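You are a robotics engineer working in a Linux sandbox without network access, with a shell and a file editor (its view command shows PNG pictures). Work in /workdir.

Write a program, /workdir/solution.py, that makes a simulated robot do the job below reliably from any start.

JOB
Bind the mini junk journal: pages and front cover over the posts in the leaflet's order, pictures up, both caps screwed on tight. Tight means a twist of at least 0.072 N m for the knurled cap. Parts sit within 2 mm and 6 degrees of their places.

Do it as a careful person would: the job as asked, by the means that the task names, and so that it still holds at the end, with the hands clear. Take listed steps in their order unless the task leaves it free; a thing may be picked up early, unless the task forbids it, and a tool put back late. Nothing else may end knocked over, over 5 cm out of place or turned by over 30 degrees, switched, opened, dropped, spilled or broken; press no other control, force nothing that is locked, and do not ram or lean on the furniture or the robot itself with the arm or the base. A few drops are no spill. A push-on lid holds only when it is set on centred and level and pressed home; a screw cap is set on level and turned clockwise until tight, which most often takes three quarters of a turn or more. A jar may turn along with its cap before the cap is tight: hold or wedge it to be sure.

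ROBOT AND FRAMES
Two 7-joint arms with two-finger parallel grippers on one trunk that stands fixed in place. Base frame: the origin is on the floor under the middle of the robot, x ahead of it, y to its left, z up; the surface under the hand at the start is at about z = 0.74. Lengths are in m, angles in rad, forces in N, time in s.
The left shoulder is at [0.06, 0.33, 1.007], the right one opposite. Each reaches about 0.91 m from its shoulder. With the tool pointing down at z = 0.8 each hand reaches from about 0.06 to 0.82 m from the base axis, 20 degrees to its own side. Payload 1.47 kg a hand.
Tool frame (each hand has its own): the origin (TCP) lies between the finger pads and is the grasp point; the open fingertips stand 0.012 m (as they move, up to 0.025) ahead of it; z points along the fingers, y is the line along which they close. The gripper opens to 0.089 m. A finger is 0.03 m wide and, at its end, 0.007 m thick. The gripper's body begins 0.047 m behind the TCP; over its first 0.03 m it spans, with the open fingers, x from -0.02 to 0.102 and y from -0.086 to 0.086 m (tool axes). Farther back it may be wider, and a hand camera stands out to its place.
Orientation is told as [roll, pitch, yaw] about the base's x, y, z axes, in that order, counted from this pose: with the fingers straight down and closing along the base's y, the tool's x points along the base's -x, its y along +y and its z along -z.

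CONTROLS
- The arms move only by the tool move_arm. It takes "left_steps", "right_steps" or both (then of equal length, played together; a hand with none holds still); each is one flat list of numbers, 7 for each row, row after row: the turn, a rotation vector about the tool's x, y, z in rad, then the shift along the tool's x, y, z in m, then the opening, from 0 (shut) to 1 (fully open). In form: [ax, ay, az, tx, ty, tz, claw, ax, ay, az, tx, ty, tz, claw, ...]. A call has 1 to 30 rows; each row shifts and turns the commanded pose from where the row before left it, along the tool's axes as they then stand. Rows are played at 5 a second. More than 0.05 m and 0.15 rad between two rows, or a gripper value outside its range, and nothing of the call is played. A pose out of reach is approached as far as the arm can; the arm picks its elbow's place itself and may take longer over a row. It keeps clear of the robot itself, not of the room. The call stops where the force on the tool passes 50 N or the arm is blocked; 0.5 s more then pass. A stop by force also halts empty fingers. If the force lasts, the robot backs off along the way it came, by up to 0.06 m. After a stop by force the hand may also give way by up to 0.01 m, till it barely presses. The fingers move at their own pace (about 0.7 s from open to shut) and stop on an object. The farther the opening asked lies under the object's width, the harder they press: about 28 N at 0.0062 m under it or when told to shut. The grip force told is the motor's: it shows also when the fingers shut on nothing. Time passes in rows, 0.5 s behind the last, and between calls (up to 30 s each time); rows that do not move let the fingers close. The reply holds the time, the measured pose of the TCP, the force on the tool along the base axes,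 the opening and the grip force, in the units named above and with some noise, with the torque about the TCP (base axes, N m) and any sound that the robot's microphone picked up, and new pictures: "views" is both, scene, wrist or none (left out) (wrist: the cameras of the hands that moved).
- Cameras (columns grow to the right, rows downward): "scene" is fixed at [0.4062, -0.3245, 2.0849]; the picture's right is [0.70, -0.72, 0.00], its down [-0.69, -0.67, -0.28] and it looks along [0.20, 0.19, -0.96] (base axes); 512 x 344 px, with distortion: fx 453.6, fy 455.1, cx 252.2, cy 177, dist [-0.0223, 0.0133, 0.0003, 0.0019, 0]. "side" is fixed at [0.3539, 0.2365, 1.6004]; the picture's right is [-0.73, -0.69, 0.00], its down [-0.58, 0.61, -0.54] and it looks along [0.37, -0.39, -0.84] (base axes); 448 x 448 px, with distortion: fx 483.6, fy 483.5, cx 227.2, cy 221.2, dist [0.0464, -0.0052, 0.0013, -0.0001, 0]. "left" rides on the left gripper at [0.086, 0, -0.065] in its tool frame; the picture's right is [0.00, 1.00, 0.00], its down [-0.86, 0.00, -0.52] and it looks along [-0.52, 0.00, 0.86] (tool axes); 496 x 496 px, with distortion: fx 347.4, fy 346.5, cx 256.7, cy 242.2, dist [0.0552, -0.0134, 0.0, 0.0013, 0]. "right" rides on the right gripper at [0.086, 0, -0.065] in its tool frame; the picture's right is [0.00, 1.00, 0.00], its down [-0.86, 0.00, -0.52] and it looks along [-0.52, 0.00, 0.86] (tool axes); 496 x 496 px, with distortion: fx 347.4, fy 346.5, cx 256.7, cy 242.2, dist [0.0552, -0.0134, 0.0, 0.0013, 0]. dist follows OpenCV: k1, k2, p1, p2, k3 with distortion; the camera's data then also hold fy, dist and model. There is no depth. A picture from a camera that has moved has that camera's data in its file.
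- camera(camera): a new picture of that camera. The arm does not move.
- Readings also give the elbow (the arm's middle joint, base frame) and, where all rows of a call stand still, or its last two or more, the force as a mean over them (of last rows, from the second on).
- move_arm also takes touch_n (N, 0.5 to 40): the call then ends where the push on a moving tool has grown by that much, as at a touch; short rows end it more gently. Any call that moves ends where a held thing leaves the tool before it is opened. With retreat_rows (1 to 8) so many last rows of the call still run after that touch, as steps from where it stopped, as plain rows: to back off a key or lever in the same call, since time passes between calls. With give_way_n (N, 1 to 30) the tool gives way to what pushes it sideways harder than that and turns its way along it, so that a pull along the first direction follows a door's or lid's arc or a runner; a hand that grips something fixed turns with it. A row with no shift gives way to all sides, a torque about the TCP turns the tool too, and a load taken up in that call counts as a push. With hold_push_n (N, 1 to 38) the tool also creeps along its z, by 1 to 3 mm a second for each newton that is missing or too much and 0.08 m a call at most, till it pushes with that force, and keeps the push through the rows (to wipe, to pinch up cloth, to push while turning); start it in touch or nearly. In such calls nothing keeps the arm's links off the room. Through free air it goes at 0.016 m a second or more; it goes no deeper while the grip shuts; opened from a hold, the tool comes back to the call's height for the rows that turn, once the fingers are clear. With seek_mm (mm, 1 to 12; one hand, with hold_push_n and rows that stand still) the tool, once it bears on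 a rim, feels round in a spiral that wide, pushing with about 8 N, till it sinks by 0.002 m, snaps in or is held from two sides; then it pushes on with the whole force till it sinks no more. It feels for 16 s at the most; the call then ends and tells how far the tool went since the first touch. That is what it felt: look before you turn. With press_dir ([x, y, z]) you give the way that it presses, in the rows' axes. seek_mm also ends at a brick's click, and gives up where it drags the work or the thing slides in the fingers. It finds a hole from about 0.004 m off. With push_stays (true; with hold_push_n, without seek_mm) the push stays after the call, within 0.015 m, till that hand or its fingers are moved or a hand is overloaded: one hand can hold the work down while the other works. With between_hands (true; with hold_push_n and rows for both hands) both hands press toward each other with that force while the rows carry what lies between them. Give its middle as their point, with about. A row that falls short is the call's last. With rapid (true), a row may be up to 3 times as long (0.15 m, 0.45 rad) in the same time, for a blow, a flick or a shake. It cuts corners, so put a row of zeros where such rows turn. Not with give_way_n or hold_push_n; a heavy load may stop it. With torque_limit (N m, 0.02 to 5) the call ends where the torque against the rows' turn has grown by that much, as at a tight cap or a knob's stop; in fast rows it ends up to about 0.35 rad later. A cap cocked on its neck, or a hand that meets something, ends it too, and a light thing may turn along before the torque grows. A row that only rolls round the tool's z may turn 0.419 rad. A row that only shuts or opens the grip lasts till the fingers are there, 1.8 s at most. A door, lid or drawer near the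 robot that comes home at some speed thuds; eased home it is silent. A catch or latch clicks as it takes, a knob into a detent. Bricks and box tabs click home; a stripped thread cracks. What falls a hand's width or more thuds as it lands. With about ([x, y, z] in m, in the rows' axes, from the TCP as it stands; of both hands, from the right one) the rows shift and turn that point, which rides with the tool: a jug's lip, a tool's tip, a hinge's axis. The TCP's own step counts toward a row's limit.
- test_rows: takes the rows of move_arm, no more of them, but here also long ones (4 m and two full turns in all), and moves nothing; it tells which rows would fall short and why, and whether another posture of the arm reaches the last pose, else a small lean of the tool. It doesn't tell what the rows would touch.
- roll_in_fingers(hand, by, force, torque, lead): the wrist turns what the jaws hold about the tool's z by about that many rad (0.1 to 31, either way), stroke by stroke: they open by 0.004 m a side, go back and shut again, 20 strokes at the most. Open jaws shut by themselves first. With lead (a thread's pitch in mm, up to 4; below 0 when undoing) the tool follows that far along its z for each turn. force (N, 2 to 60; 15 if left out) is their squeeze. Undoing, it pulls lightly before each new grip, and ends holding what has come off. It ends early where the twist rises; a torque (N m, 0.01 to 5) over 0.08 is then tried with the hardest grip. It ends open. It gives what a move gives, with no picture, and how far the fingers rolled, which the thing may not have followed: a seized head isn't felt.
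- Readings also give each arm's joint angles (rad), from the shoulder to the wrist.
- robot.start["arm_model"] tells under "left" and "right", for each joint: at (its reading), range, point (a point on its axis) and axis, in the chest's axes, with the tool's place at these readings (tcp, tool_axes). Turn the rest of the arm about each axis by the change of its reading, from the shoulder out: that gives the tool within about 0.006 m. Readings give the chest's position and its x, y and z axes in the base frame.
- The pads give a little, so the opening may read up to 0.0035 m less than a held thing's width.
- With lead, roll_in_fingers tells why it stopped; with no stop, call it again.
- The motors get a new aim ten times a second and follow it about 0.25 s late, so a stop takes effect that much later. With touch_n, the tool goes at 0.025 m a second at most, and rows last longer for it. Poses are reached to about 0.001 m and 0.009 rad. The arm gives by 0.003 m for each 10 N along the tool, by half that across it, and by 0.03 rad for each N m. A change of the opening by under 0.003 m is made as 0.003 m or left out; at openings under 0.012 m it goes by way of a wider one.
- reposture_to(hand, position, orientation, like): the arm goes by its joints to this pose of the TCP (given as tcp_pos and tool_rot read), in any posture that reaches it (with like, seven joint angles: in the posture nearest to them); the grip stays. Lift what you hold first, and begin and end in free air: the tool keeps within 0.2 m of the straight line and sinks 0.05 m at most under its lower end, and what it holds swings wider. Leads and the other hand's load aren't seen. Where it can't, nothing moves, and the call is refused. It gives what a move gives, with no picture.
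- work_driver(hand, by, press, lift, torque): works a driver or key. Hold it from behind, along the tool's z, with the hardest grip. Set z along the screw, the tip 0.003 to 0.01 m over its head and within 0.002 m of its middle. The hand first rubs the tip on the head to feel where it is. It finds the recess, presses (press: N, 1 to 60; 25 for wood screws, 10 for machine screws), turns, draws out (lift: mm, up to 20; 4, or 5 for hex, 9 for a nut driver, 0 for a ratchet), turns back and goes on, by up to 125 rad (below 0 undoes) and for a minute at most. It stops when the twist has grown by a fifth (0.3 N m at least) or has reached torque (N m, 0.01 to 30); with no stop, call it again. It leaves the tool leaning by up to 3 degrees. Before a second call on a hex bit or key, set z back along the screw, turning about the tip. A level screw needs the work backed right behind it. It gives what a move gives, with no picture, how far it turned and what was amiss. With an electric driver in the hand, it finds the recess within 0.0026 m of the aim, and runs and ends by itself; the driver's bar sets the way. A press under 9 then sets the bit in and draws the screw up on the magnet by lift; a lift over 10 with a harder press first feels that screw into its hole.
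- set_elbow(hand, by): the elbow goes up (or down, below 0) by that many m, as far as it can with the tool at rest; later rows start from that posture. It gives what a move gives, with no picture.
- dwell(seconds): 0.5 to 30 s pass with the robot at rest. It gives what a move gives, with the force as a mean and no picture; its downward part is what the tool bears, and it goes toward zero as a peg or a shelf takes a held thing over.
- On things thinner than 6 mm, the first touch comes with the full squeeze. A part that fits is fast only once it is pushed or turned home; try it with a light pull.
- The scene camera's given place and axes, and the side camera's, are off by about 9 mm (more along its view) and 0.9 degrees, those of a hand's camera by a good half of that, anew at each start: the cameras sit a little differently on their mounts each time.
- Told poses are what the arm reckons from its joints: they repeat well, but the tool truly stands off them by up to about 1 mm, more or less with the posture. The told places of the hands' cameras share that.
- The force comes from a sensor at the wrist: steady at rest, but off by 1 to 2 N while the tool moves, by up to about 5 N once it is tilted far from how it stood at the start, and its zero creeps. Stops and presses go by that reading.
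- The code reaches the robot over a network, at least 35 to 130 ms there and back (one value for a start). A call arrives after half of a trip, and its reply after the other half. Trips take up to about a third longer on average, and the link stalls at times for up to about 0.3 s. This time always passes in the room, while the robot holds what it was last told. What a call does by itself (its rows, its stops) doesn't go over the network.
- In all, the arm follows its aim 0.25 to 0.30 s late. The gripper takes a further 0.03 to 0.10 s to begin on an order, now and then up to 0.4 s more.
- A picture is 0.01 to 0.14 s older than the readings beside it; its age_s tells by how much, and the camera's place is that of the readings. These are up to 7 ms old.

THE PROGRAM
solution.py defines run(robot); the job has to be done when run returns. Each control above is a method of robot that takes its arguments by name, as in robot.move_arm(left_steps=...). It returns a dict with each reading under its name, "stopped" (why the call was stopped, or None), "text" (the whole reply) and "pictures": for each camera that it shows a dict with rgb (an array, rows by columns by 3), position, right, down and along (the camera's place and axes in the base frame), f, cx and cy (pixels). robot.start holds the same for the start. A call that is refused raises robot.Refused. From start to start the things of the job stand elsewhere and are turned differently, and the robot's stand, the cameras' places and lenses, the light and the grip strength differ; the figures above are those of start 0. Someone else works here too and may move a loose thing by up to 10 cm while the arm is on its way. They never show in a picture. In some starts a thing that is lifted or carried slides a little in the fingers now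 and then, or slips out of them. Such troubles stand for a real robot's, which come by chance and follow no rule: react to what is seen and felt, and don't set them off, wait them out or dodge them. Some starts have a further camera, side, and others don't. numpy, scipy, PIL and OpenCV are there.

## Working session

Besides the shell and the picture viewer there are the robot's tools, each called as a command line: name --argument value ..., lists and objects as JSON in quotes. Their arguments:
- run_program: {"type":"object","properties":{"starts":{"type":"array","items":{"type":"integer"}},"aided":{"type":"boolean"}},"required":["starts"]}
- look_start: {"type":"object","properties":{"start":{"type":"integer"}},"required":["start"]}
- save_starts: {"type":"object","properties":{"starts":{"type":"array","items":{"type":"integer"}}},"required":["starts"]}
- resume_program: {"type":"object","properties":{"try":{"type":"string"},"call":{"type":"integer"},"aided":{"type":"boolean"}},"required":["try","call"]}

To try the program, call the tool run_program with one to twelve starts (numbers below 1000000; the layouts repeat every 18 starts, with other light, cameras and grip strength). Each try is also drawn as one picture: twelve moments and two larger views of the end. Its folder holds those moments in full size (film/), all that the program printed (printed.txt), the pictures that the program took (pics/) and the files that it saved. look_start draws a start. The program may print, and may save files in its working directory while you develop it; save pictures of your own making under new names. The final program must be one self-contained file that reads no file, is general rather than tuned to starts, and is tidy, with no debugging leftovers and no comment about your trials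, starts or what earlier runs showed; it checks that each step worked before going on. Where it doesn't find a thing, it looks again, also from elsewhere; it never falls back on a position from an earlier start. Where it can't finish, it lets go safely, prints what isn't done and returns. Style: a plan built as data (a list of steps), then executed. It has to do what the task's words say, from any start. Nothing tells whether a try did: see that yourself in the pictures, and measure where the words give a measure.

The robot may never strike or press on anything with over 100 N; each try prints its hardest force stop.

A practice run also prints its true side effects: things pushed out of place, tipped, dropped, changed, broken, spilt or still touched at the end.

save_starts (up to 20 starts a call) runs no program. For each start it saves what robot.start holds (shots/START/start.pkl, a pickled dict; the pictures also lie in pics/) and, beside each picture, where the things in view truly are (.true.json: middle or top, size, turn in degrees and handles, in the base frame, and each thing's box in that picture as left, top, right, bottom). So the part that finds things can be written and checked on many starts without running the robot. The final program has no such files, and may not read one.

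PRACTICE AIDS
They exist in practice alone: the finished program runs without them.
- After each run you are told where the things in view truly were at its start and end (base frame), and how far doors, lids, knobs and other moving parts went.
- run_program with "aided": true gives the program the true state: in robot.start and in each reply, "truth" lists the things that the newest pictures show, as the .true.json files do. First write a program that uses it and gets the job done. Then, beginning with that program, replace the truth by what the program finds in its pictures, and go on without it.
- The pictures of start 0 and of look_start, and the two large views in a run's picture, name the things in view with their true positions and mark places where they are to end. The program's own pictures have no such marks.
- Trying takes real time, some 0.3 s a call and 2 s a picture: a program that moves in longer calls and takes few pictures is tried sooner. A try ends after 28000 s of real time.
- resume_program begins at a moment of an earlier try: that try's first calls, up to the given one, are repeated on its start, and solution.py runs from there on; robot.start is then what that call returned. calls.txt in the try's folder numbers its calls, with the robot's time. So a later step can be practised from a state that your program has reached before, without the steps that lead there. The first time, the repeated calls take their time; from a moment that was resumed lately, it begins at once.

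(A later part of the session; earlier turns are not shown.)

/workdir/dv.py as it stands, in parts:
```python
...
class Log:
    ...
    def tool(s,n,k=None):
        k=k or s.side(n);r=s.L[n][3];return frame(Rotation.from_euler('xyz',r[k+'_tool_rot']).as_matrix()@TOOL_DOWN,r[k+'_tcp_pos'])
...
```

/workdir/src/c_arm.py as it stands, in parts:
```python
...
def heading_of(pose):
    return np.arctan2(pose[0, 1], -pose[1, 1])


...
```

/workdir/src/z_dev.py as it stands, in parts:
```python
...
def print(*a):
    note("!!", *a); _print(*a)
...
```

resume_program --try "018_start9" --call 361

```text
start 9: the program ran to its end; ended at 1123 s after 228 calls; force stops 0; side effects: none; picture: runs/022_start9/film.png
truly, at the start (base frame, m): back cover middle [0.714, -0.121, 0.752], turned -117.0 degrees; blue journal page middle [0.651, -0.366, 0.759], turned -122.0 degrees; yellow journal page middle [0.615, 0.009, 0.759], turned -90.0 degrees; green journal page middle [0.6, -0.446, 0.759], turned -122.0 degrees; pink journal page middle [0.615, 0.199, 0.759], turned -90.0 degrees; purple journal page middle [0.702, -0.285, 0.759], turned -122.0 degrees; front cover middle [0.619, 0.104, 0.759], turned -90.0 degrees; knurled cap middle [0.804, -0.079, 0.747], turned -173.0 degrees; knurled cap middle [0.793, -0.225, 0.747], turned -58.0 degrees; drying board middle [0.654, -0.368, 0.749], turned -122.0 degrees; drying board middle [0.619, 0.104, 0.749], turned -90.0 degrees
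truly, at the end (base frame, m): back cover middle [0.663, -0.107, 0.752], turned 86.0 degrees; blue journal page middle [0.666, -0.107, 0.744], turned 87.0 degrees; yellow journal page middle [0.666, -0.107, 0.746], turned 87.0 degrees; green journal page middle [0.666, -0.107, 0.748], turned 87.0 degrees; pink journal page middle [0.666, -0.107, 0.75], turned 87.0 degrees; purple journal page middle [0.667, -0.107, 0.752], turned 87.0 degrees; front cover middle [0.663, -0.107, 0.754], turned 87.0 degrees; knurled cap middle [0.631, -0.124, 0.762], turned 12.0 degrees; knurled cap middle [0.691, -0.128, 0.762], turned -127.0 degrees; drying board middle [0.654, -0.368, 0.749], turned -122.0 degrees
screw the second cap tight: the right arm fell short of a pose
screw the second cap tight: the right arm fell short of a pose
screw the second cap tight: the right arm fell short of a pose
[]
```

```bash
cd /workdir && grep -v -E "STOP|survey" runs/022_start9/notes.txt | cut -c1-150 | head -70
```

```text
6 688s leaflet 2 Leaflet(order=['blue', 'yellow', 'green', 'pink', 'purple'], middle=array([ 1.0004562 , -0.05765494,  0.89871928]), normal=array([-0.
6 688s == set the second cap on its post
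11 700s caps [0.740 -0.261 0.746]
15 711s recognise [0.434 0.773 0.761] <0.7404 -0.2592 0.7464 161.7>
15 711s inspect lying <0.7404 -0.2592 0.7464 161.7>
15 711s cap grip right 0.990 (0.0, 0.012)
19 716s cap 0.898 <0.7398 -0.2598 0.7464 160.6>
22 722s take cap 0.0133 16.2 [-0.0293 0.261 -0.512] [-0.400 -0.100 0.200]
25 728s righted 0.0000 [0.682 -0.204 0.746] [0.369 -0.247 -1.2]
31 736s recognise [0.455 0.761 0.784] <0.6855 -0.2033 0.7464 -77.3>
31 736s inspect lying <0.6855 -0.2033 0.7464 -77.3>
31 736s cap grip right -1.3 (0.0, 0.009)
35 743s cap 1.0 <0.6854 -0.2033 0.7464 -78.7>
38 749s take cap 0.0130 16.8 [0.123 -0.0029 0.288] [0.0000 0.0000 -0.200]
41 757s righted 1.1 [0.683 -0.204 0.746] [0.451 0.221 -0.120]
47 767s recognise [1.1 0.547 0.453] <0.6785 -0.2035 0.7464 61.6>
47 767s inspect upright <0.6785 -0.2035 0.7464 61.6>
51 773s locate front cover 0.953 0.750 <0.6558 -0.1011 0.7560 89.4>
51 773s cap grip right 0.158 (0.0, 0.0)
55 779s cap 1.0 <0.6780 -0.2039 0.7464 61.3>
58 784s take cap 0.0130 15.0 [-0.0729 -0.103 -0.313] [-0.300 0.300 0.0000]
61 788s held cap 0.395 [-0.188 -0.555 0.0001]
61 788s posts 0.737 [1.2 0.649 0.0001 1.2 0.649 0.0001] <0.6571 -0.1004 0.7430 89.4>
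63 792s cap down True [0.378 0.129 -1.7] [-0.900 0.0000 -0.300]
66 795s held cap 0.500 [-0.237 -0.104 0.0000]
66 795s posts 0.711 [0.602 0.103 0.0001 0.602 0.103 0.0002] <0.6577 -0.1003 0.7430 89.4>
68 798s cap down True [0.434 0.360 -1.7] [-0.500 0.0000 0.0000]
71 802s held cap 0.474 [-0.0460 -0.293 -0.0003]
71 802s posts 0.632 [0.249 0.0203 0.0001 0.249 0.0203 0.0001] <0.6579 -0.1003 0.7430 89.4>
73 805s cap down True [-0.242 -0.417 -2.8] [-0.500 0.0000 0.200]
76 809s cap 0.667 <0.6874 -0.1199 0.7651 91.1>
76 809s == screw the second cap tight
79 813s locate front cover 0.915 0.723 <0.6574 -0.1001 0.7560 89.9>
86 827s hold left [0.576 0.770 0.0510 1.7 -2.0 0.213 0.548] [0.934 -0.537 -2.1] [-2.6 3.2 9.8]
87 829s cap 0.667 <0.6881 -0.1204 0.7651 71.9>
91 838s stroke 0.0500 2.0 False 0.0000 [1.6 -1.9 -0.200] 27.8
95 849s stroke 0.0500 2.0 False 0.0000 [1.8 -1.9 0.100] 28.0
99 860s stroke 0.0500 2.0 False 0.0000 [2.3 -2.8 0.300] 28.0
103 872s stroke 0.0500 2.0 False 0.0100 [2.4 -2.8 -0.100] 28.0
108 885s stroke 0.0500 2.0 False 0.0100 [1.7 -3.3 1.3] 28.2
111 892s !! screw the second cap tight: the right arm fell short of a pose
117 901s == screw the second cap tight
122 910s locate front cover 0.928 0.741 <0.6589 -0.1021 0.7560 89.3>
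129 924s hold left [1.1 0.871 -0.326 1.9 0.513 -0.312 -1.6] [0.840 -0.111 -2.2] [-4.2 3.9 10.3]
130 926s cap 0.667 <0.6898 -0.1226 0.7642 90.7>
134 935s stroke 0.0500 2.0 False 0.0000 [4.4 -1.2 0.400] 28.0
138 947s stroke 0.0500 2.0 False -0.0100 [2.1 -2.2 0.100] 27.7
143 960s stroke 0.0500 2.0 False -0.0100 [3.5 -2.5 0.400] 28.0
146 967s !! screw the second cap tight: the right arm fell short of a pose
152 975s == screw the second cap tight
157 983s locate front cover 0.936 0.741 <0.6610 -0.1045 0.7560 88.5>
164 997s hold left [1.0 0.869 -0.262 1.8 0.567 -0.323 -1.7] [0.699 -0.665 -2.5] [-4.9 3.5 9.8]
165 998s cap 0.667 <0.6916 -0.1255 0.7637 88.1>
169 1008s stroke 0.0500 2.0 False 0.0100 [2.5 -2.2 0.300] 27.7
173 1019s stroke 0.0500 2.0 False 0.0000 [2.7 -2.4 0.600] 28.1
178 1031s stroke 0.0500 2.0 False 0.0000 [3.8 -2.4 0.500] 27.9
181 1038s !! screw the second cap tight: the right arm fell short of a pose
187 1046s == screw the second cap tight
192 1054s locate front cover 0.929 0.696 <0.6632 -0.1067 0.7560 87.5>
199 1068s hold left [0.948 0.867 -0.173 1.8 0.684 -0.330 -1.8] [1.4 -0.803 -2.5] [-3.7 2.6 9.5]
200 1069s cap 0.667 <0.6941 -0.1281 0.7633 86.1>
204 1078s stroke 0.0500 2.0 False 0.0000 [1.3 -1.6 0.600] 28.0
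208 1087s stroke 0.0500 0.387 True -0.0300 [1.6 -0.200 0.200] 28.1
212 1099s stroke 0.110 0.609 True -0.0400 [1.3 -0.400 0.600] 28.1
216 1105s stroke 0.110 0.0270 True -0.0500 [1.0 -0.100 0.500] 27.8
220 1110s stroke 0.0820 0.0070 True -0.0600 [1.4 0.300 0.200] 27.2
222 1112s tight after 18.5
227 1120s == draw the hands clear
228 1123s !! []
```

```bash
cd /workdir && python3 - <<'E'
from dv import *
L=Log('022_start9')
for n in range(87,113):
    r=L.L[n][3];p=L.tool(n,'right');q=L.tool(n,'left')
    print(n,round(r['time'],1),p[:3,3]*1e3,'h %.3f tilt %.3f'%(heading_of(p),np.arccos(min(1,-p[2,2]))),r['right_grip_width'],r['right_force'],np.round(r['right_joint angles'],2),q[:3,3]*1e3,r['left_force'][2])
E
```

```text
87 828.8 [ 687.1 -118.5  861.3] h 0.325 tilt 0.002 0.0238 [-0.4, 0.1, 0.4] [ 0.33  0.77 -0.    1.23  0.    1.14  0.  ] [606.9 -88.1 775.6] 9.7
88 831.1 [ 687.5 -119.5  804.3] h 1.327 tilt 0.000 0.0238 [-0.5, 0.2, 0.0] [ 0.2   0.85  0.18  1.27 -0.16  1.03 -0.92] [606.9 -88.1 775.6] 9.8
89 832.6 [ 687.8 -119.7  785.2] h 1.323 tilt 0.000 0.0238 [0.0, -0.1, 0.0] [ 0.21  0.88  0.18  1.28 -0.16  1.   -0.92] [606.9 -88.1 775.6] 9.8
90 834.0 [ 688.9 -120.4  785.4] h 1.322 tilt 0.004 0.013 [2.5, -0.1, -0.1] [ 0.2   0.88  0.18  1.28 -0.16  0.99 -0.92] [606.8 -88.3 775.5] 9.7
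91 838.4 [ 689.1 -121.1  784.9] h -0.681 tilt 0.006 0.013 [1.6, -1.9, -0.2] [ 0.45  0.88 -0.2   1.28  0.18  0.99  0.91] [606.8 -88.3 775.5] 10.1
92 839.9 [ 687.8 -119.8  785.5] h -0.674 tilt 0.003 0.0241 [-0.3, 0.4, 0.1] [ 0.45  0.88 -0.19  1.29  0.18  0.99  0.91] [606.8 -88.3 775.5] 9.9
93 843.8 [ 688.3 -119.8  785.8] h 1.324 tilt 0.007 0.0241 [0.1, -0.1, 0.2] [ 0.2   0.88  0.19  1.29 -0.18  0.99 -0.91] [606.8 -88.4 775.5] 10.4
94 845.2 [ 688.7 -120.6  785.4] h 1.322 tilt 0.007 0.013 [1.8, -1.0, -0.4] [ 0.2   0.88  0.19  1.29 -0.18  0.99 -0.91] [606.8 -88.5 775.4] 9.9
95 849.2 [ 689.3 -121.9  785.1] h -0.678 tilt 0.005 0.013 [1.8, -1.9, 0.1] [ 0.44  0.88 -0.18  1.29  0.16  0.99  0.92] [606.8 -88.6 775.4] 9.8
96 850.7 [ 688.4 -119.9  785.1] h -0.678 tilt 0.007 0.0241 [-0.1, 0.0, 0.0] [ 0.44  0.88 -0.18  1.29  0.16  0.99  0.92] [606.8 -88.6 775.4] 9.7
97 854.5 [ 688.1 -120.3  785.3] h 1.327 tilt 0.004 0.0241 [-0.6, -0.2, 0.0] [ 0.2   0.88  0.18  1.29 -0.17  0.99 -0.92] [606.8 -88.6 775.4] 9.7
98 855.9 [ 688.7 -120.8  785.4] h 1.325 tilt 0.005 0.013 [1.1, -1.8, 1.0] [ 0.2   0.88  0.18  1.28 -0.17  0.99 -0.92] [606.7 -88.4 775.4] 9.7
99 860.0 [ 689.2 -121.9  785.1] h -0.678 tilt 0.005 0.013 [2.3, -2.8, 0.3] [ 0.45  0.88 -0.19  1.29  0.17  0.99  0.91] [606.8 -88.4 775.4] 9.5
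100 862.3 [ 689.  -121.8  785.3] h -0.679 tilt 0.007 0.0241 [-0.6, 0.2, 0.4] [ 0.45  0.88 -0.19  1.29  0.17  0.99  0.91] [606.8 -88.4 775.4] 9.5
101 866.2 [ 688.1 -119.9  784.6] h 1.327 tilt 0.004 0.0241 [-0.3, 0.3, -0.3] [ 0.2   0.88  0.19  1.28 -0.18  0.99 -0.91] [606.8 -88.4 775.4] 9.8
102 867.6 [ 689.  -120.3  785. ] h 1.325 tilt 0.005 0.013 [2.1, -0.1, 0.1] [ 0.2   0.88  0.19  1.28 -0.18  0.99 -0.91] [606.7 -88.5 775.4] 9.7
103 872.0 [ 689.6 -122.6  784.6] h -0.680 tilt 0.007 0.013 [2.4, -2.8, -0.1] [ 0.44  0.88 -0.18  1.28  0.16  0.99  0.92] [606.7 -88.6 775.3] 9.1
104 873.5 [ 687.9 -119.9  785.4] h -0.680 tilt 0.004 0.0241 [-0.3, 0.3, -0.1] [ 0.44  0.87 -0.18  1.29  0.16  0.99  0.92] [606.7 -88.6 775.3] 9.6
105 877.4 [ 687.7 -119.8  785.1] h 1.323 tilt 0.004 0.0241 [-0.2, 0.4, 0.0] [ 0.18  0.88  0.21  1.29 -0.19  0.99 -0.9 ] [606.7 -88.6 775.3] 9.2
106 878.8 [ 688.9 -120.6  785.6] h 1.321 tilt 0.004 0.013 [1.7, -1.3, 0.8] [ 0.18  0.88  0.21  1.28 -0.19  0.99 -0.9 ] [606.7 -88.8 775.3] 9.3
107 883.6 [ 689.9 -122.7  785.3] h -0.680 tilt 0.002 0.013 [1.7, -3.2, 1.3] [ 0.43  0.88 -0.17  1.28  0.15  1.    0.92] [606.7 -88.7 775.3] 9.7
108 885.0 [ 689.9 -122.7  785.3] h -0.680 tilt 0.002 0.013 [1.7, -3.3, 1.3] [ 0.43  0.88 -0.17  1.28  0.15  1.    0.92] [606.7 -88.7 775.3] 9.4
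109 887.3 [ 689.7 -122.7  785.5] h -0.680 tilt 0.002 0.0241 [-0.3, 0.2, 0.2] [ 0.43  0.88 -0.17  1.28  0.15  1.    0.92] [606.7 -88.7 775.3] 9.4
110 891.2 [ 685.8 -117.3  785.2] h 1.325 tilt 0.003 0.0241 [-0.1, 0.0, 0.3] [ 0.18  0.88  0.22  1.3  -0.2   0.99 -0.89] [606.7 -88.8 775.3] 9.4
111 892.4 [ 685.9 -117.3  785.4] h 1.323 tilt 0.003 0.0241 [-0.1, 0.2, 0.2] [ 0.18  0.88  0.22  1.3  -0.2   0.99 -0.89] [606.7 -88.8 775.3] 9.6
112 893.9 [ 685.8 -117.3  785.6] h 1.323 tilt 0.004 0.0353 [-0.1, 0.0, 0.4] [ 0.18  0.87  0.22  1.3  -0.2   0.99 -0.89] [606.7 -88.8 775.3] 9.4
```

```bash
cd /workdir; ls; wc -l src/*; cat build.sh; cat src/a_head.py
```

```text
body.py
build.sh
common.py
dv.py
ed.py
fit0.py
lib0.py
m.py
mkx.py
mont.py
pics
runs
shots
sol_019.py
solution.py
src
start0
t1.py
t10.py
t11.py
t2.py
t3.py
t4.py
t5.py
t6.py
t7.py
t8.py
t9.py
tr.py
v
x004.npy
x1.py
x2.py
  171 src/a_head.py
  513 src/b_vision.py
  195 src/c_arm.py
  614 src/d_job.py
   52 src/e_run.py
   39 src/z_dev.py
 1584 total
#!/bin/bash
cd /workdir
if [ "$1" = final ]; then cat src/[a-e]_*.py | grep -v '# dev$' > solution.py; else cat src/[a-e]_*.py src/z_dev.py > solution.py; fi
python3 -c "import ast;ast.parse(open('solution.py').read())" && wc -l solution.py
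"""Binds the mini junk journal.

The hands survey the table, calibrate their cameras on a page and read the leaflet.  From
that a plan (a list of steps) is built, and then carried out with a check after every step.
Lengths are in m, angles in rad, poses are 4 x 4 matrices in the base frame.
"""
from dataclasses import dataclass
from itertools import combinations, product

import cv2
import numpy as np
from scipy.ndimage import gaussian_filter1d, maximum_filter
from scipy.optimize import least_squares
from scipy.spatial.transform import Rotation

# ---------------------------------------------------------------- the kit and the robot

TABLE_Z = 0.74
BOARD_HEIGHT, RISER_HEIGHT = 0.007, 0.018               # of the drying boards
HOLES = np.array([[-0.019, 0.03], [-0.019, -0.03]])     # also the posts, in a sheet's frame
HOLE_RADIUS = 0.0028
BAND_EDGE = -0.011                                      # the back cover's spine band ends here
LABEL = (0.008, 0.002)                                  # the middle of the front cover's label
POST_TIPS = np.c_[HOLES, [0.021, 0.021]]                # in the back cover's frame
POST_PROFILE = [(0.0024, -0.006), (0.0024, -0.0007), (0.0017, 0.0)]     # radius, height over tip
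POST_WIDTH = 0.0048
CAP_WIDTH = 0.0128                                      # and as high; its frame lies in its middle
THREAD_TRAVEL, THREAD_TURN = 0.0027, 24.0               # from setting a cap on to its seat
CAP_PROFILE = [(0.0058, -0.0064), (0.0064, -0.0058), (0.0064, 0.0042), (0.0056, 0.0054), (0.002, 0.006)]

# log(red / green) and log(blue / green), with the table top as white
COLOURS = {"blue": (-0.32, 0.35), "green": (-0.44, -0.41), "purple": (0.30, 0.47),
           "pink": (0.46, 0.15), "yellow": (0.15, -0.89), "brown": (0.32, -0.32),
           "maroon": (0.60, 0.04), "brass": (0.24, -0.95)}
PAGE_COLOURS = ("blue", "green", "pink", "purple", "yellow")

FULL_OPENING = 0.0888
FULL_STRETCH = 0.646
TRAVEL_Z = TABLE_Z + 0.11
FINGER_HALF_WIDTH = 0.015
CAMERA_PLACE = np.array([0.086, 0.0, -0.065])
CAMERA_TILT = 0.544
HAND_CORNERS = np.array([(0.115, 0.05, -0.05), (0.115, -0.05, -0.05), (0.115, 0.05, -0.1), (0.115, -0.05, -0.1),
                         (0.02, 0.086, -0.047), (0.02, -0.086, -0.047), (0.015, 0.0, 0.02)])
TOOL_DOWN = np.diag([-1.0, 1.0, -1.0])
UP = np.array([0.0, 0.0, 1.0])

# ---------------------------------------------------------------- the way of working

ATTEMPTS = 5
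LEANS = (0.3, 0.45, 0.6, 0.75)
GRIP_DEPTH = 0.004          # how far the fingers reach below a sheet that lies on risers
CAP_GRIP_HEIGHT = 0.0017    # how far they stay above what a cap stands on
CARRY_LIFT = 0.032
SHEET_OPENING = 0.074
SIDE_PLAY = 0.011           # how much wider than a thing the fingers open
TIPPING_LEAN = 1.15         # a fallen cap is taken from above, and set down at this lean
TIPPING_HOLD = (0.0, 0.009)                             # lean, and how far the pads stand off the cap
CAP_HOLDS = [(lean, 0.0) for lean in (0.0, *LEANS, 0.88, 1.0)] + [TIPPING_HOLD, (0.0, 0.012), (0.0, -0.012)]
STROKE = 2.0
DRAWING_TORQUE = 0.11       # N m; a cap is drawn up with this twist ...
PROOF_TORQUE = 0.082        # ... and must then stand this one (tight is 0.072)
WORK_AREA = np.array([(x, y, 0) for x in np.linspace(-0.046, 0.046, 9) for y in np.linspace(-0.056, 0.056, 11)])
COVER_AREA = WORK_AREA * (0.61, 0.86, 1)
TIPPING_AREA = np.array([(x, y, 0.026 * (x < -0.055)) for x in np.linspace(-0.15, 0.025, 15) for y in np.linspace(-0.03, 0.03, 5)])
THREADING_OFFSETS = 0.0007 * np.array([(0, 0), (0, 0), (0, 1), (0, -1), (1, 0), (-1, 0)])

# turn from the arm's bearing, lean, distance, and offset of the point that is looked at
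CALIBRATION_VIEWS = [(0, 0.4, 0.25, (0, 0)), (0, 0.4, 0.15, (0, 0)), (0, 0.4, 0.17, (-0.04, 0.04)),
                     (0, 0.4, 0.17, (-0.04, -0.04)), (0.8, 0.3, 0.16, (0, 0)), (-0.8, 0.3, 0.16, (0, 0)),
                     (0, 0.15, 0.16, (0, 0)), (0, 0.8, 0.17, (0, 0))]


class Trouble(Exception):
    """A step did not work out; it may be tried again."""


@dataclass
class Sheet:
    """A page or a cover.  Its frame lies in the middle of its top face, with y along the
    spine and the holes toward -x."""
    name: str
    colour: str
    width: float
    length: float
    thickness: float
    pose: np.ndarray = None

    def distance(self, points):
        """How far the points are from the sheet, seen from above."""
        local = np.abs(apply(np.linalg.inv(self.pose), points))
        return np.maximum(local[..., 0] - self.width / 2, local[..., 1] - self.length / 2)


@dataclass(eq=False)
class Cap:
    """A loose cap.  One that lies has its head toward its frame's x."""
    pose: np.ndarray
    attitude: str = "upright"       # or "lying", or "upside down"

    @property
    def place(self):
        return self.pose[:3, 3]

    def distance(self, points):
        return np.linalg.norm((points - self.place)[..., :2], axis=-1) - CAP_WIDTH / 2


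# ---------------------------------------------------------------- geometry

def frame(rotation=np.eye(3), position=(0.0, 0.0, 0.0)):
    pose = np.eye(4)
    pose[:3, :3], pose[:3, 3] = rotation, position
    return pose


def turn(vector):
    return cv2.Rodrigues(np.asarray(vector, float))[0]


def turn_vector(rotation):
    return Rotation.from_matrix(rotation).as_rotvec()


def nudge(six):
    return frame(turn(six[3:]), six[:3])


def offset_of(pose):
    """The shift and the turn of a pose as six numbers; `nudge` does the reverse."""
    return np.r_[pose[:3, 3], turn_vector(pose[:3, :3])]


def flat_pose(x, y, z, yaw):
    return frame(turn(UP * yaw), (x, y, z))


def shifted(pose, offset):
    return frame(pose[:3, :3], pose[:3, 3] + offset)


def apply(pose, points):
    return np.asarray(points) @ pose[:3, :3].T + pose[:3, 3]


def yaw_of(pose):
    return np.arctan2(pose[1, 0], pose[0, 0])


def tilt_of(pose):
    return np.arccos(np.clip(pose[2, 2], -1.0, 1.0))


def wrap(angle):
    return (angle + np.pi) % (2 * np.pi) - np.pi


def direction(heading):
    return np.array([np.cos(heading), np.sin(heading), 0.0])


def gap(a, b):
    """Horizontal distance of two points."""
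    return float(np.hypot(a[0] - b[0], a[1] - b[1]))


def ring(count):
    angles = np.linspace(0, 2 * np.pi, count, endpoint=False)
    return np.c_[np.cos(angles), np.sin(angles), np.zeros(count)]
```

```bash
cd /workdir; cat src/c_arm.py; cat src/e_run.py; cat src/z_dev.py
```

```text
# ---------------------------------------------------------------- the arms

def tool_rotation(heading, lean):
    """The camera is on the side of `heading`, and the fingers lean that way."""
    return turn(UP * (heading + np.pi)) @ turn((0, lean, 0)) @ TOOL_DOWN


def heading_of(pose):
    return np.arctan2(pose[0, 1], -pose[1, 1])


def fingertip(opening):
    """How far the fingertips stand ahead of the TCP."""
    return np.sqrt(0.055 ** 2 - ((opening - 0.019) / 2) ** 2) - 0.0302


def grip_pose(point, heading, lean, width):
    """The tool's pose for a grip over `point`, with the fingers reaching down to its height."""
    rotation = tool_rotation(heading, lean)
    heel = rotation @ (-FINGER_HALF_WIDTH, 0, fingertip(width))
    lead = min(FINGER_HALF_WIDTH, 0.0025 / max(np.tan(lean), 0.01))
    return frame(rotation, point - heel - lead * direction(heading))


def camera_pose(point, heading, lean, distance):
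    """The tool's pose from which its camera looks straight at `point`."""
    rotation = tool_rotation(heading, lean)
    along = np.array([-np.sin(CAMERA_TILT), 0, np.cos(CAMERA_TILT)])
    return frame(rotation, point - rotation @ (CAMERA_PLACE + distance * along))


def overhead_pose(point, heading, lean, slant):
    """The tool's pose with its camera closely over `point`, or short of it by the angle `slant`."""
    rotation = tool_rotation(heading, lean)
    height = 0.033 + (rotation @ (CAMERA_PLACE - (-FINGER_HALF_WIDTH, 0, 0.02)))[2]
    return frame(rotation, point + height * (UP - np.tan(slant) * direction(heading)) - rotation @ CAMERA_PLACE)


def backed(pose, distance=0.07):
    return shifted(pose, -distance * pose[:3, 2])


def raised_to(pose, height):
    return shifted(pose, UP * max(height - pose[2, 3], 0.0))


def finger_points(pose, opening):
    """Points on the fingers' surface, near their ends."""
    return apply(pose, [(x, side * (opening / 2 + share * (0.007 + 0.3 * back)), fingertip(opening) - back)
                        for x in (-FINGER_HALF_WIDTH, 0, FINGER_HALF_WIDTH) for side in (-1, 1)
                        for share in (0, 1) for back in (0, 0.01, 0.02, 0.035)])


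class Arm:
    """An arm with its gripper and camera.  `aim` is the pose that was last commanded."""

    def __init__(self, robot, side):
        self.robot, self.side, self.reading = robot, side, robot.start
        model = robot.start["arm_model"][side]
        chest = frame(np.array(robot.start["chest axes"]).T, robot.start["chest position"])
        self.rest_angles, self.limits = np.array(model["at"]), np.array(model["range"])
        self.pivots, self.axes = apply(chest, model["point"]), np.array(model["axis"]) @ chest[:3, :3].T
        self.rest_pose = frame(self.pose[:3, :3], apply(chest, model["tcp"]))
        self.shoulder = self.pivots[0]
        self.aim, self.trust = self.pose, 1
        self.opening = FULL_OPENING
        self.mount = np.eye(4)
        self.parked = False

    def read(self, name):
        return np.array(self.reading[f"{self.side}_{name}"])

    @property
    def pose(self):
        return frame(Rotation.from_euler("xyz", self.read("tool_rot")).as_matrix() @ TOOL_DOWN, self.read("tcp_pos"))

    @property
    def width(self):
        return float(self.read("grip_width"))

    def bearing(self, point):
        return np.arctan2(point[1] - self.shoulder[1], point[0] - self.shoulder[0])

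    def stretch(self, pose):
        """The distance from the shoulder to the wrist that the pose asks for."""
        offset = pose[:3, 3] - 0.247 * pose[:3, 2] - self.shoulder
        along = offset @ pose[:3, 2]
        return np.hypot(np.linalg.norm(offset - along * pose[:3, 2]) - 0.076, along)

    def forward(self, angles):
        """The tool's pose and its Jacobian at these joint angles."""
        link, axes, pivots = np.eye(4), [], []
        for axis, pivot, change in zip(self.axes, self.pivots, angles - self.rest_angles):
            axes.append(link[:3, :3] @ axis)
            pivots.append(apply(link, pivot))
            rotation = turn(axis * change)
            link = link @ frame(rotation, pivot - rotation @ pivot)
        pose = link @ self.rest_pose
        return pose, np.vstack([np.cross(axes, pose[:3, 3] - pivots).T, 0.3 * np.transpose(axes)])

    def posture(self, pose):
        """Joint angles for the pose, with the elbow up and the wrist not wound."""
        bearing, sense = self.bearing(pose[:3, 3]), np.sign(self.axes[0, 2])
        angles = np.array([sense * bearing, 0.3, 0, 1.5, 0, 1.2, sense * wrap(bearing - heading_of(pose))])
        for iteration in range(100):
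            reached, jacobian = self.forward(angles)
            error = np.r_[pose[:3, 3] - reached[:3, 3], 0.3 * turn_vector(pose[:3, :3] @ reached[:3, :3].T)]
            inverse = jacobian.T @ np.linalg.inv(jacobian @ jacobian.T + 1e-4 * np.eye(6))
            wish = -0.3 * angles * np.array([0, 0, 1, 0, 0, 0, 0]) * (iteration < 60)
            change = inverse @ error + wish - inverse @ jacobian @ wish
            angles += change * min(1.0, 0.3 / max(np.abs(change).max(), 1e-9))
            angles = np.clip(angles, self.limits[:, 0] + 0.03, self.limits[:, 1] - 0.03)
        return angles

    def is_at(self, pose):
        miss = offset_of(np.linalg.inv(pose) @ self.pose)
        return np.linalg.norm(miss[:3]) < 0.003 and np.linalg.norm(miss[3:]) < 0.03

    def play(self, steps, options):
        """Plays steps (turn and shift) in as few calls as may be, up to a stop."""
        rows = [[*step, min(self.opening / FULL_OPENING, 1.0)] for step in steps]
        for first in range(0, len(rows), 30):
            numbers = [float(value) for row in rows[first:first + 30] for value in row]
            self.reading = self.robot.move_arm(**{f"{self.side}_steps": numbers}, **options)
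            if self.reading["stopped"]:
                return

    def move(self, pose, opening=None, stride=0.04, twist=0.14, rest=0, **options):
        """Moves in a straight line.  Tells whether the tool got there."""
        self.parked = False
        self.opening = self.opening if opening is None else opening
        shift, spin = np.split(offset_of(np.linalg.inv(self.aim) @ pose), 2)
        count = int(max(np.linalg.norm(shift) / stride, np.linalg.norm(spin) / twist)) + 1
        steps = [np.r_[spin, turn(-spin * k / count) @ shift] / count for k in range(count)]
        self.play(steps + [np.zeros(6)] * rest, options)
        pressing = "hold_push_n" in options
        if not (pressing or self.reading["stopped"] or self.is_at(pose)):
            self.play([np.zeros(6)] * 3, options)
        if pressing or self.reading["stopped"] or not self.is_at(pose):
            self.aim, self.trust = self.pose, 1
            return False
        self.aim = pose
        return True

    def go(self, pose, opening=None, **options):
        if not self.move(pose, opening, **options):
            raise Trouble(self.reading["stopped"] or f"the {self.side} arm fell short of a pose")

    def set_opening(self, opening):
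        self.go(self.aim, opening, rest=2)

    def rise(self, height):
        if self.aim[2, 3] < height - 0.002:
            self.go(raised_to(self.aim, height))

    def travel(self, pose):
        """Goes to the pose through the free air above the table, into an easy posture."""
        self.rise(TRAVEL_Z)
        self.parked = False
        above = raised_to(pose, TRAVEL_Z)
        orientation = Rotation.from_matrix(above[:3, :3] @ TOOL_DOWN).as_euler("xyz")
        try:
            self.reading = self.robot.reposture_to(hand=self.side, position=above[:3, 3].tolist(),
                                                   orientation=orientation.tolist(), like=self.posture(above).tolist())
        except self.robot.Refused as refusal:
            note("reposture refused", refusal)  # dev
            self.go(above)
        else:
            if self.reading["stopped"] or np.linalg.norm(self.pose[:3, 3] - above[:3, 3]) > 0.004:
                self.aim, self.trust = self.pose, 1
                raise Trouble(self.reading["stopped"] or f"the {self.side} arm fell short of a pose")
            self.aim, self.trust = above, 5
        if above[2, 3] > pose[2, 3]:
            self.go(pose)

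    def carry(self, pose):
        """Goes straight to the pose, or by way of a new posture where the joints run out."""
        if not self.move(pose, stride=0.025, twist=0.1):
            if self.reading["stopped"]:
                raise Trouble(self.reading["stopped"])
            note("carry short")  # dev
            self.travel(pose)

    def look(self, pose=None, opening=None):
        """Takes a picture at rest, and takes the drift out of `aim`."""
        self.go(self.aim if pose is None else pose, opening, rest=3, views="wrist")
        self.trust += 1
        self.aim = self.aim @ nudge(offset_of(np.linalg.inv(self.aim) @ self.pose) * max(1 / self.trust, 0.2))
        return View(self.reading["pictures"][self.side], self.mount)

    def park(self):
        if not self.parked:
            self.travel(frame(tool_rotation(0, 0.2), (0.4, 1.3 * self.shoulder[1], 1.0)))
            self.parked = True

# ---------------------------------------------------------------- the plan

@dataclass
class Step:
    what: str
    action: callable
    arguments: tuple = ()


def preparation(binder):
    return [*(Step(f"calibrate the {arm.side} camera", binder.calibrate, (arm,)) for arm in binder.arms),
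            Step("read the leaflet", binder.study_leaflet),
            Step("find the parts", binder.survey)]


def binding(binder):
    sheets = [binder.pages[colour] for colour in binder.leaflet.order] + [binder.front]
    return [Step("lay the back cover within reach of both hands", binder.lay_out_journal, (0,)),
            *(Step(f"put the {sheet.name} over the posts", binder.add_sheet, (sheet,)) for sheet in sheets),
            Step("set the first cap on its post", binder.set_cap, (0,)),
            Step("screw the first cap tight", binder.screw_cap, (0,)),
            Step("turn the journal round", binder.lay_out_journal, (1,)),
            Step("set the second cap on its post", binder.set_cap, (1,)),
            Step("screw the second cap tight", binder.screw_cap, (1,)),
            Step("draw the hands clear", binder.clear_hands)]


def execute(plan, binder):
    """Carries out the steps, each with several attempts.  Returns those that are not done."""
    for index, step in enumerate(plan):
        for _ in range(ATTEMPTS):
            try:
                note("==", step.what)  # dev
                step.action(*step.arguments)
                break
            except Trouble as trouble:
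                print(f"{step.what}: {trouble}")
                binder.let_go_safely()
        else:
            return plan[index:]
    return []


def run(robot):
    binder = Binder(robot)
    left_over = execute(preparation(binder), binder)
    if left_over:
        print("Not done: the journal is not bound; could not " + left_over[0].what + ".")
        return
    left_over = execute(binding(binder), binder)
    print("Not done: " + "; ".join(step.what for step in left_over) + "." if left_over else "The journal is bound.")

# dev only
import pickle as _pk, traceback as _tb
_NOTES, _LOG, _N = [], [], [0, 0.0]
def _fmt(a):
    if isinstance(a, np.ndarray) and a.shape == (4, 4):
        return "<%.4f %.4f %.4f %.1f>" % (*a[:3, 3], np.degrees(yaw_of(a)))
    if isinstance(a, (list, np.ndarray)) and np.ndim(a):
        return "[" + " ".join(_fmt(v) for v in a) + "]"
    if isinstance(a, (float, np.floating, np.ndarray)):
        return "%.4f" % a if abs(a) < 0.1 else "%.3f" % a if abs(a) < 1 else "%.1f" % a
    return str(a)
def note(*a):
    _NOTES.append("%d %.0fs " % tuple(_N) + " ".join(_fmt(v) for v in a))
_print = print
def print(*a):
    note("!!", *a); _print(*a)
class _Spy:
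    def __init__(s, r): s.r = r; s.start = r.start; s.Refused = r.Refused
    def __getattr__(s, k):
        def f(**kw):
            out = getattr(s.r, k)(**kw); _N[0] += 1; _N[1] = out.get("time", 0)
            if out.get("stopped") and "as much as was asked" not in out["stopped"]: note("STOP", out["stopped"][:150])
            _LOG.append((_N[0], k, {a: b for a, b in kw.items() if not a.endswith("steps")}, {a: b for a, b in out.items() if a != "text"}))
            return out
        return f
_run = run
_B = []
_init = Binder.__init__
def _init2(s, r): _init(s, r); _B.append(s)
Binder.__init__ = _init2
def run(robot):
    try:
        _run(_Spy(robot))
    except Exception:
        note(_tb.format_exc()); _print(_tb.format_exc()[-400:])
    finally:
        open("notes.txt", "w").write("\n".join(_NOTES) + "\n")
        _pk.dump({"log": _LOG, "mounts": {a.side: a.mount for a in _B[0].arms}, "start": {k: v for k, v in robot.start.items() if k != "pictures"}}, open("log.pkl", "wb"))
```

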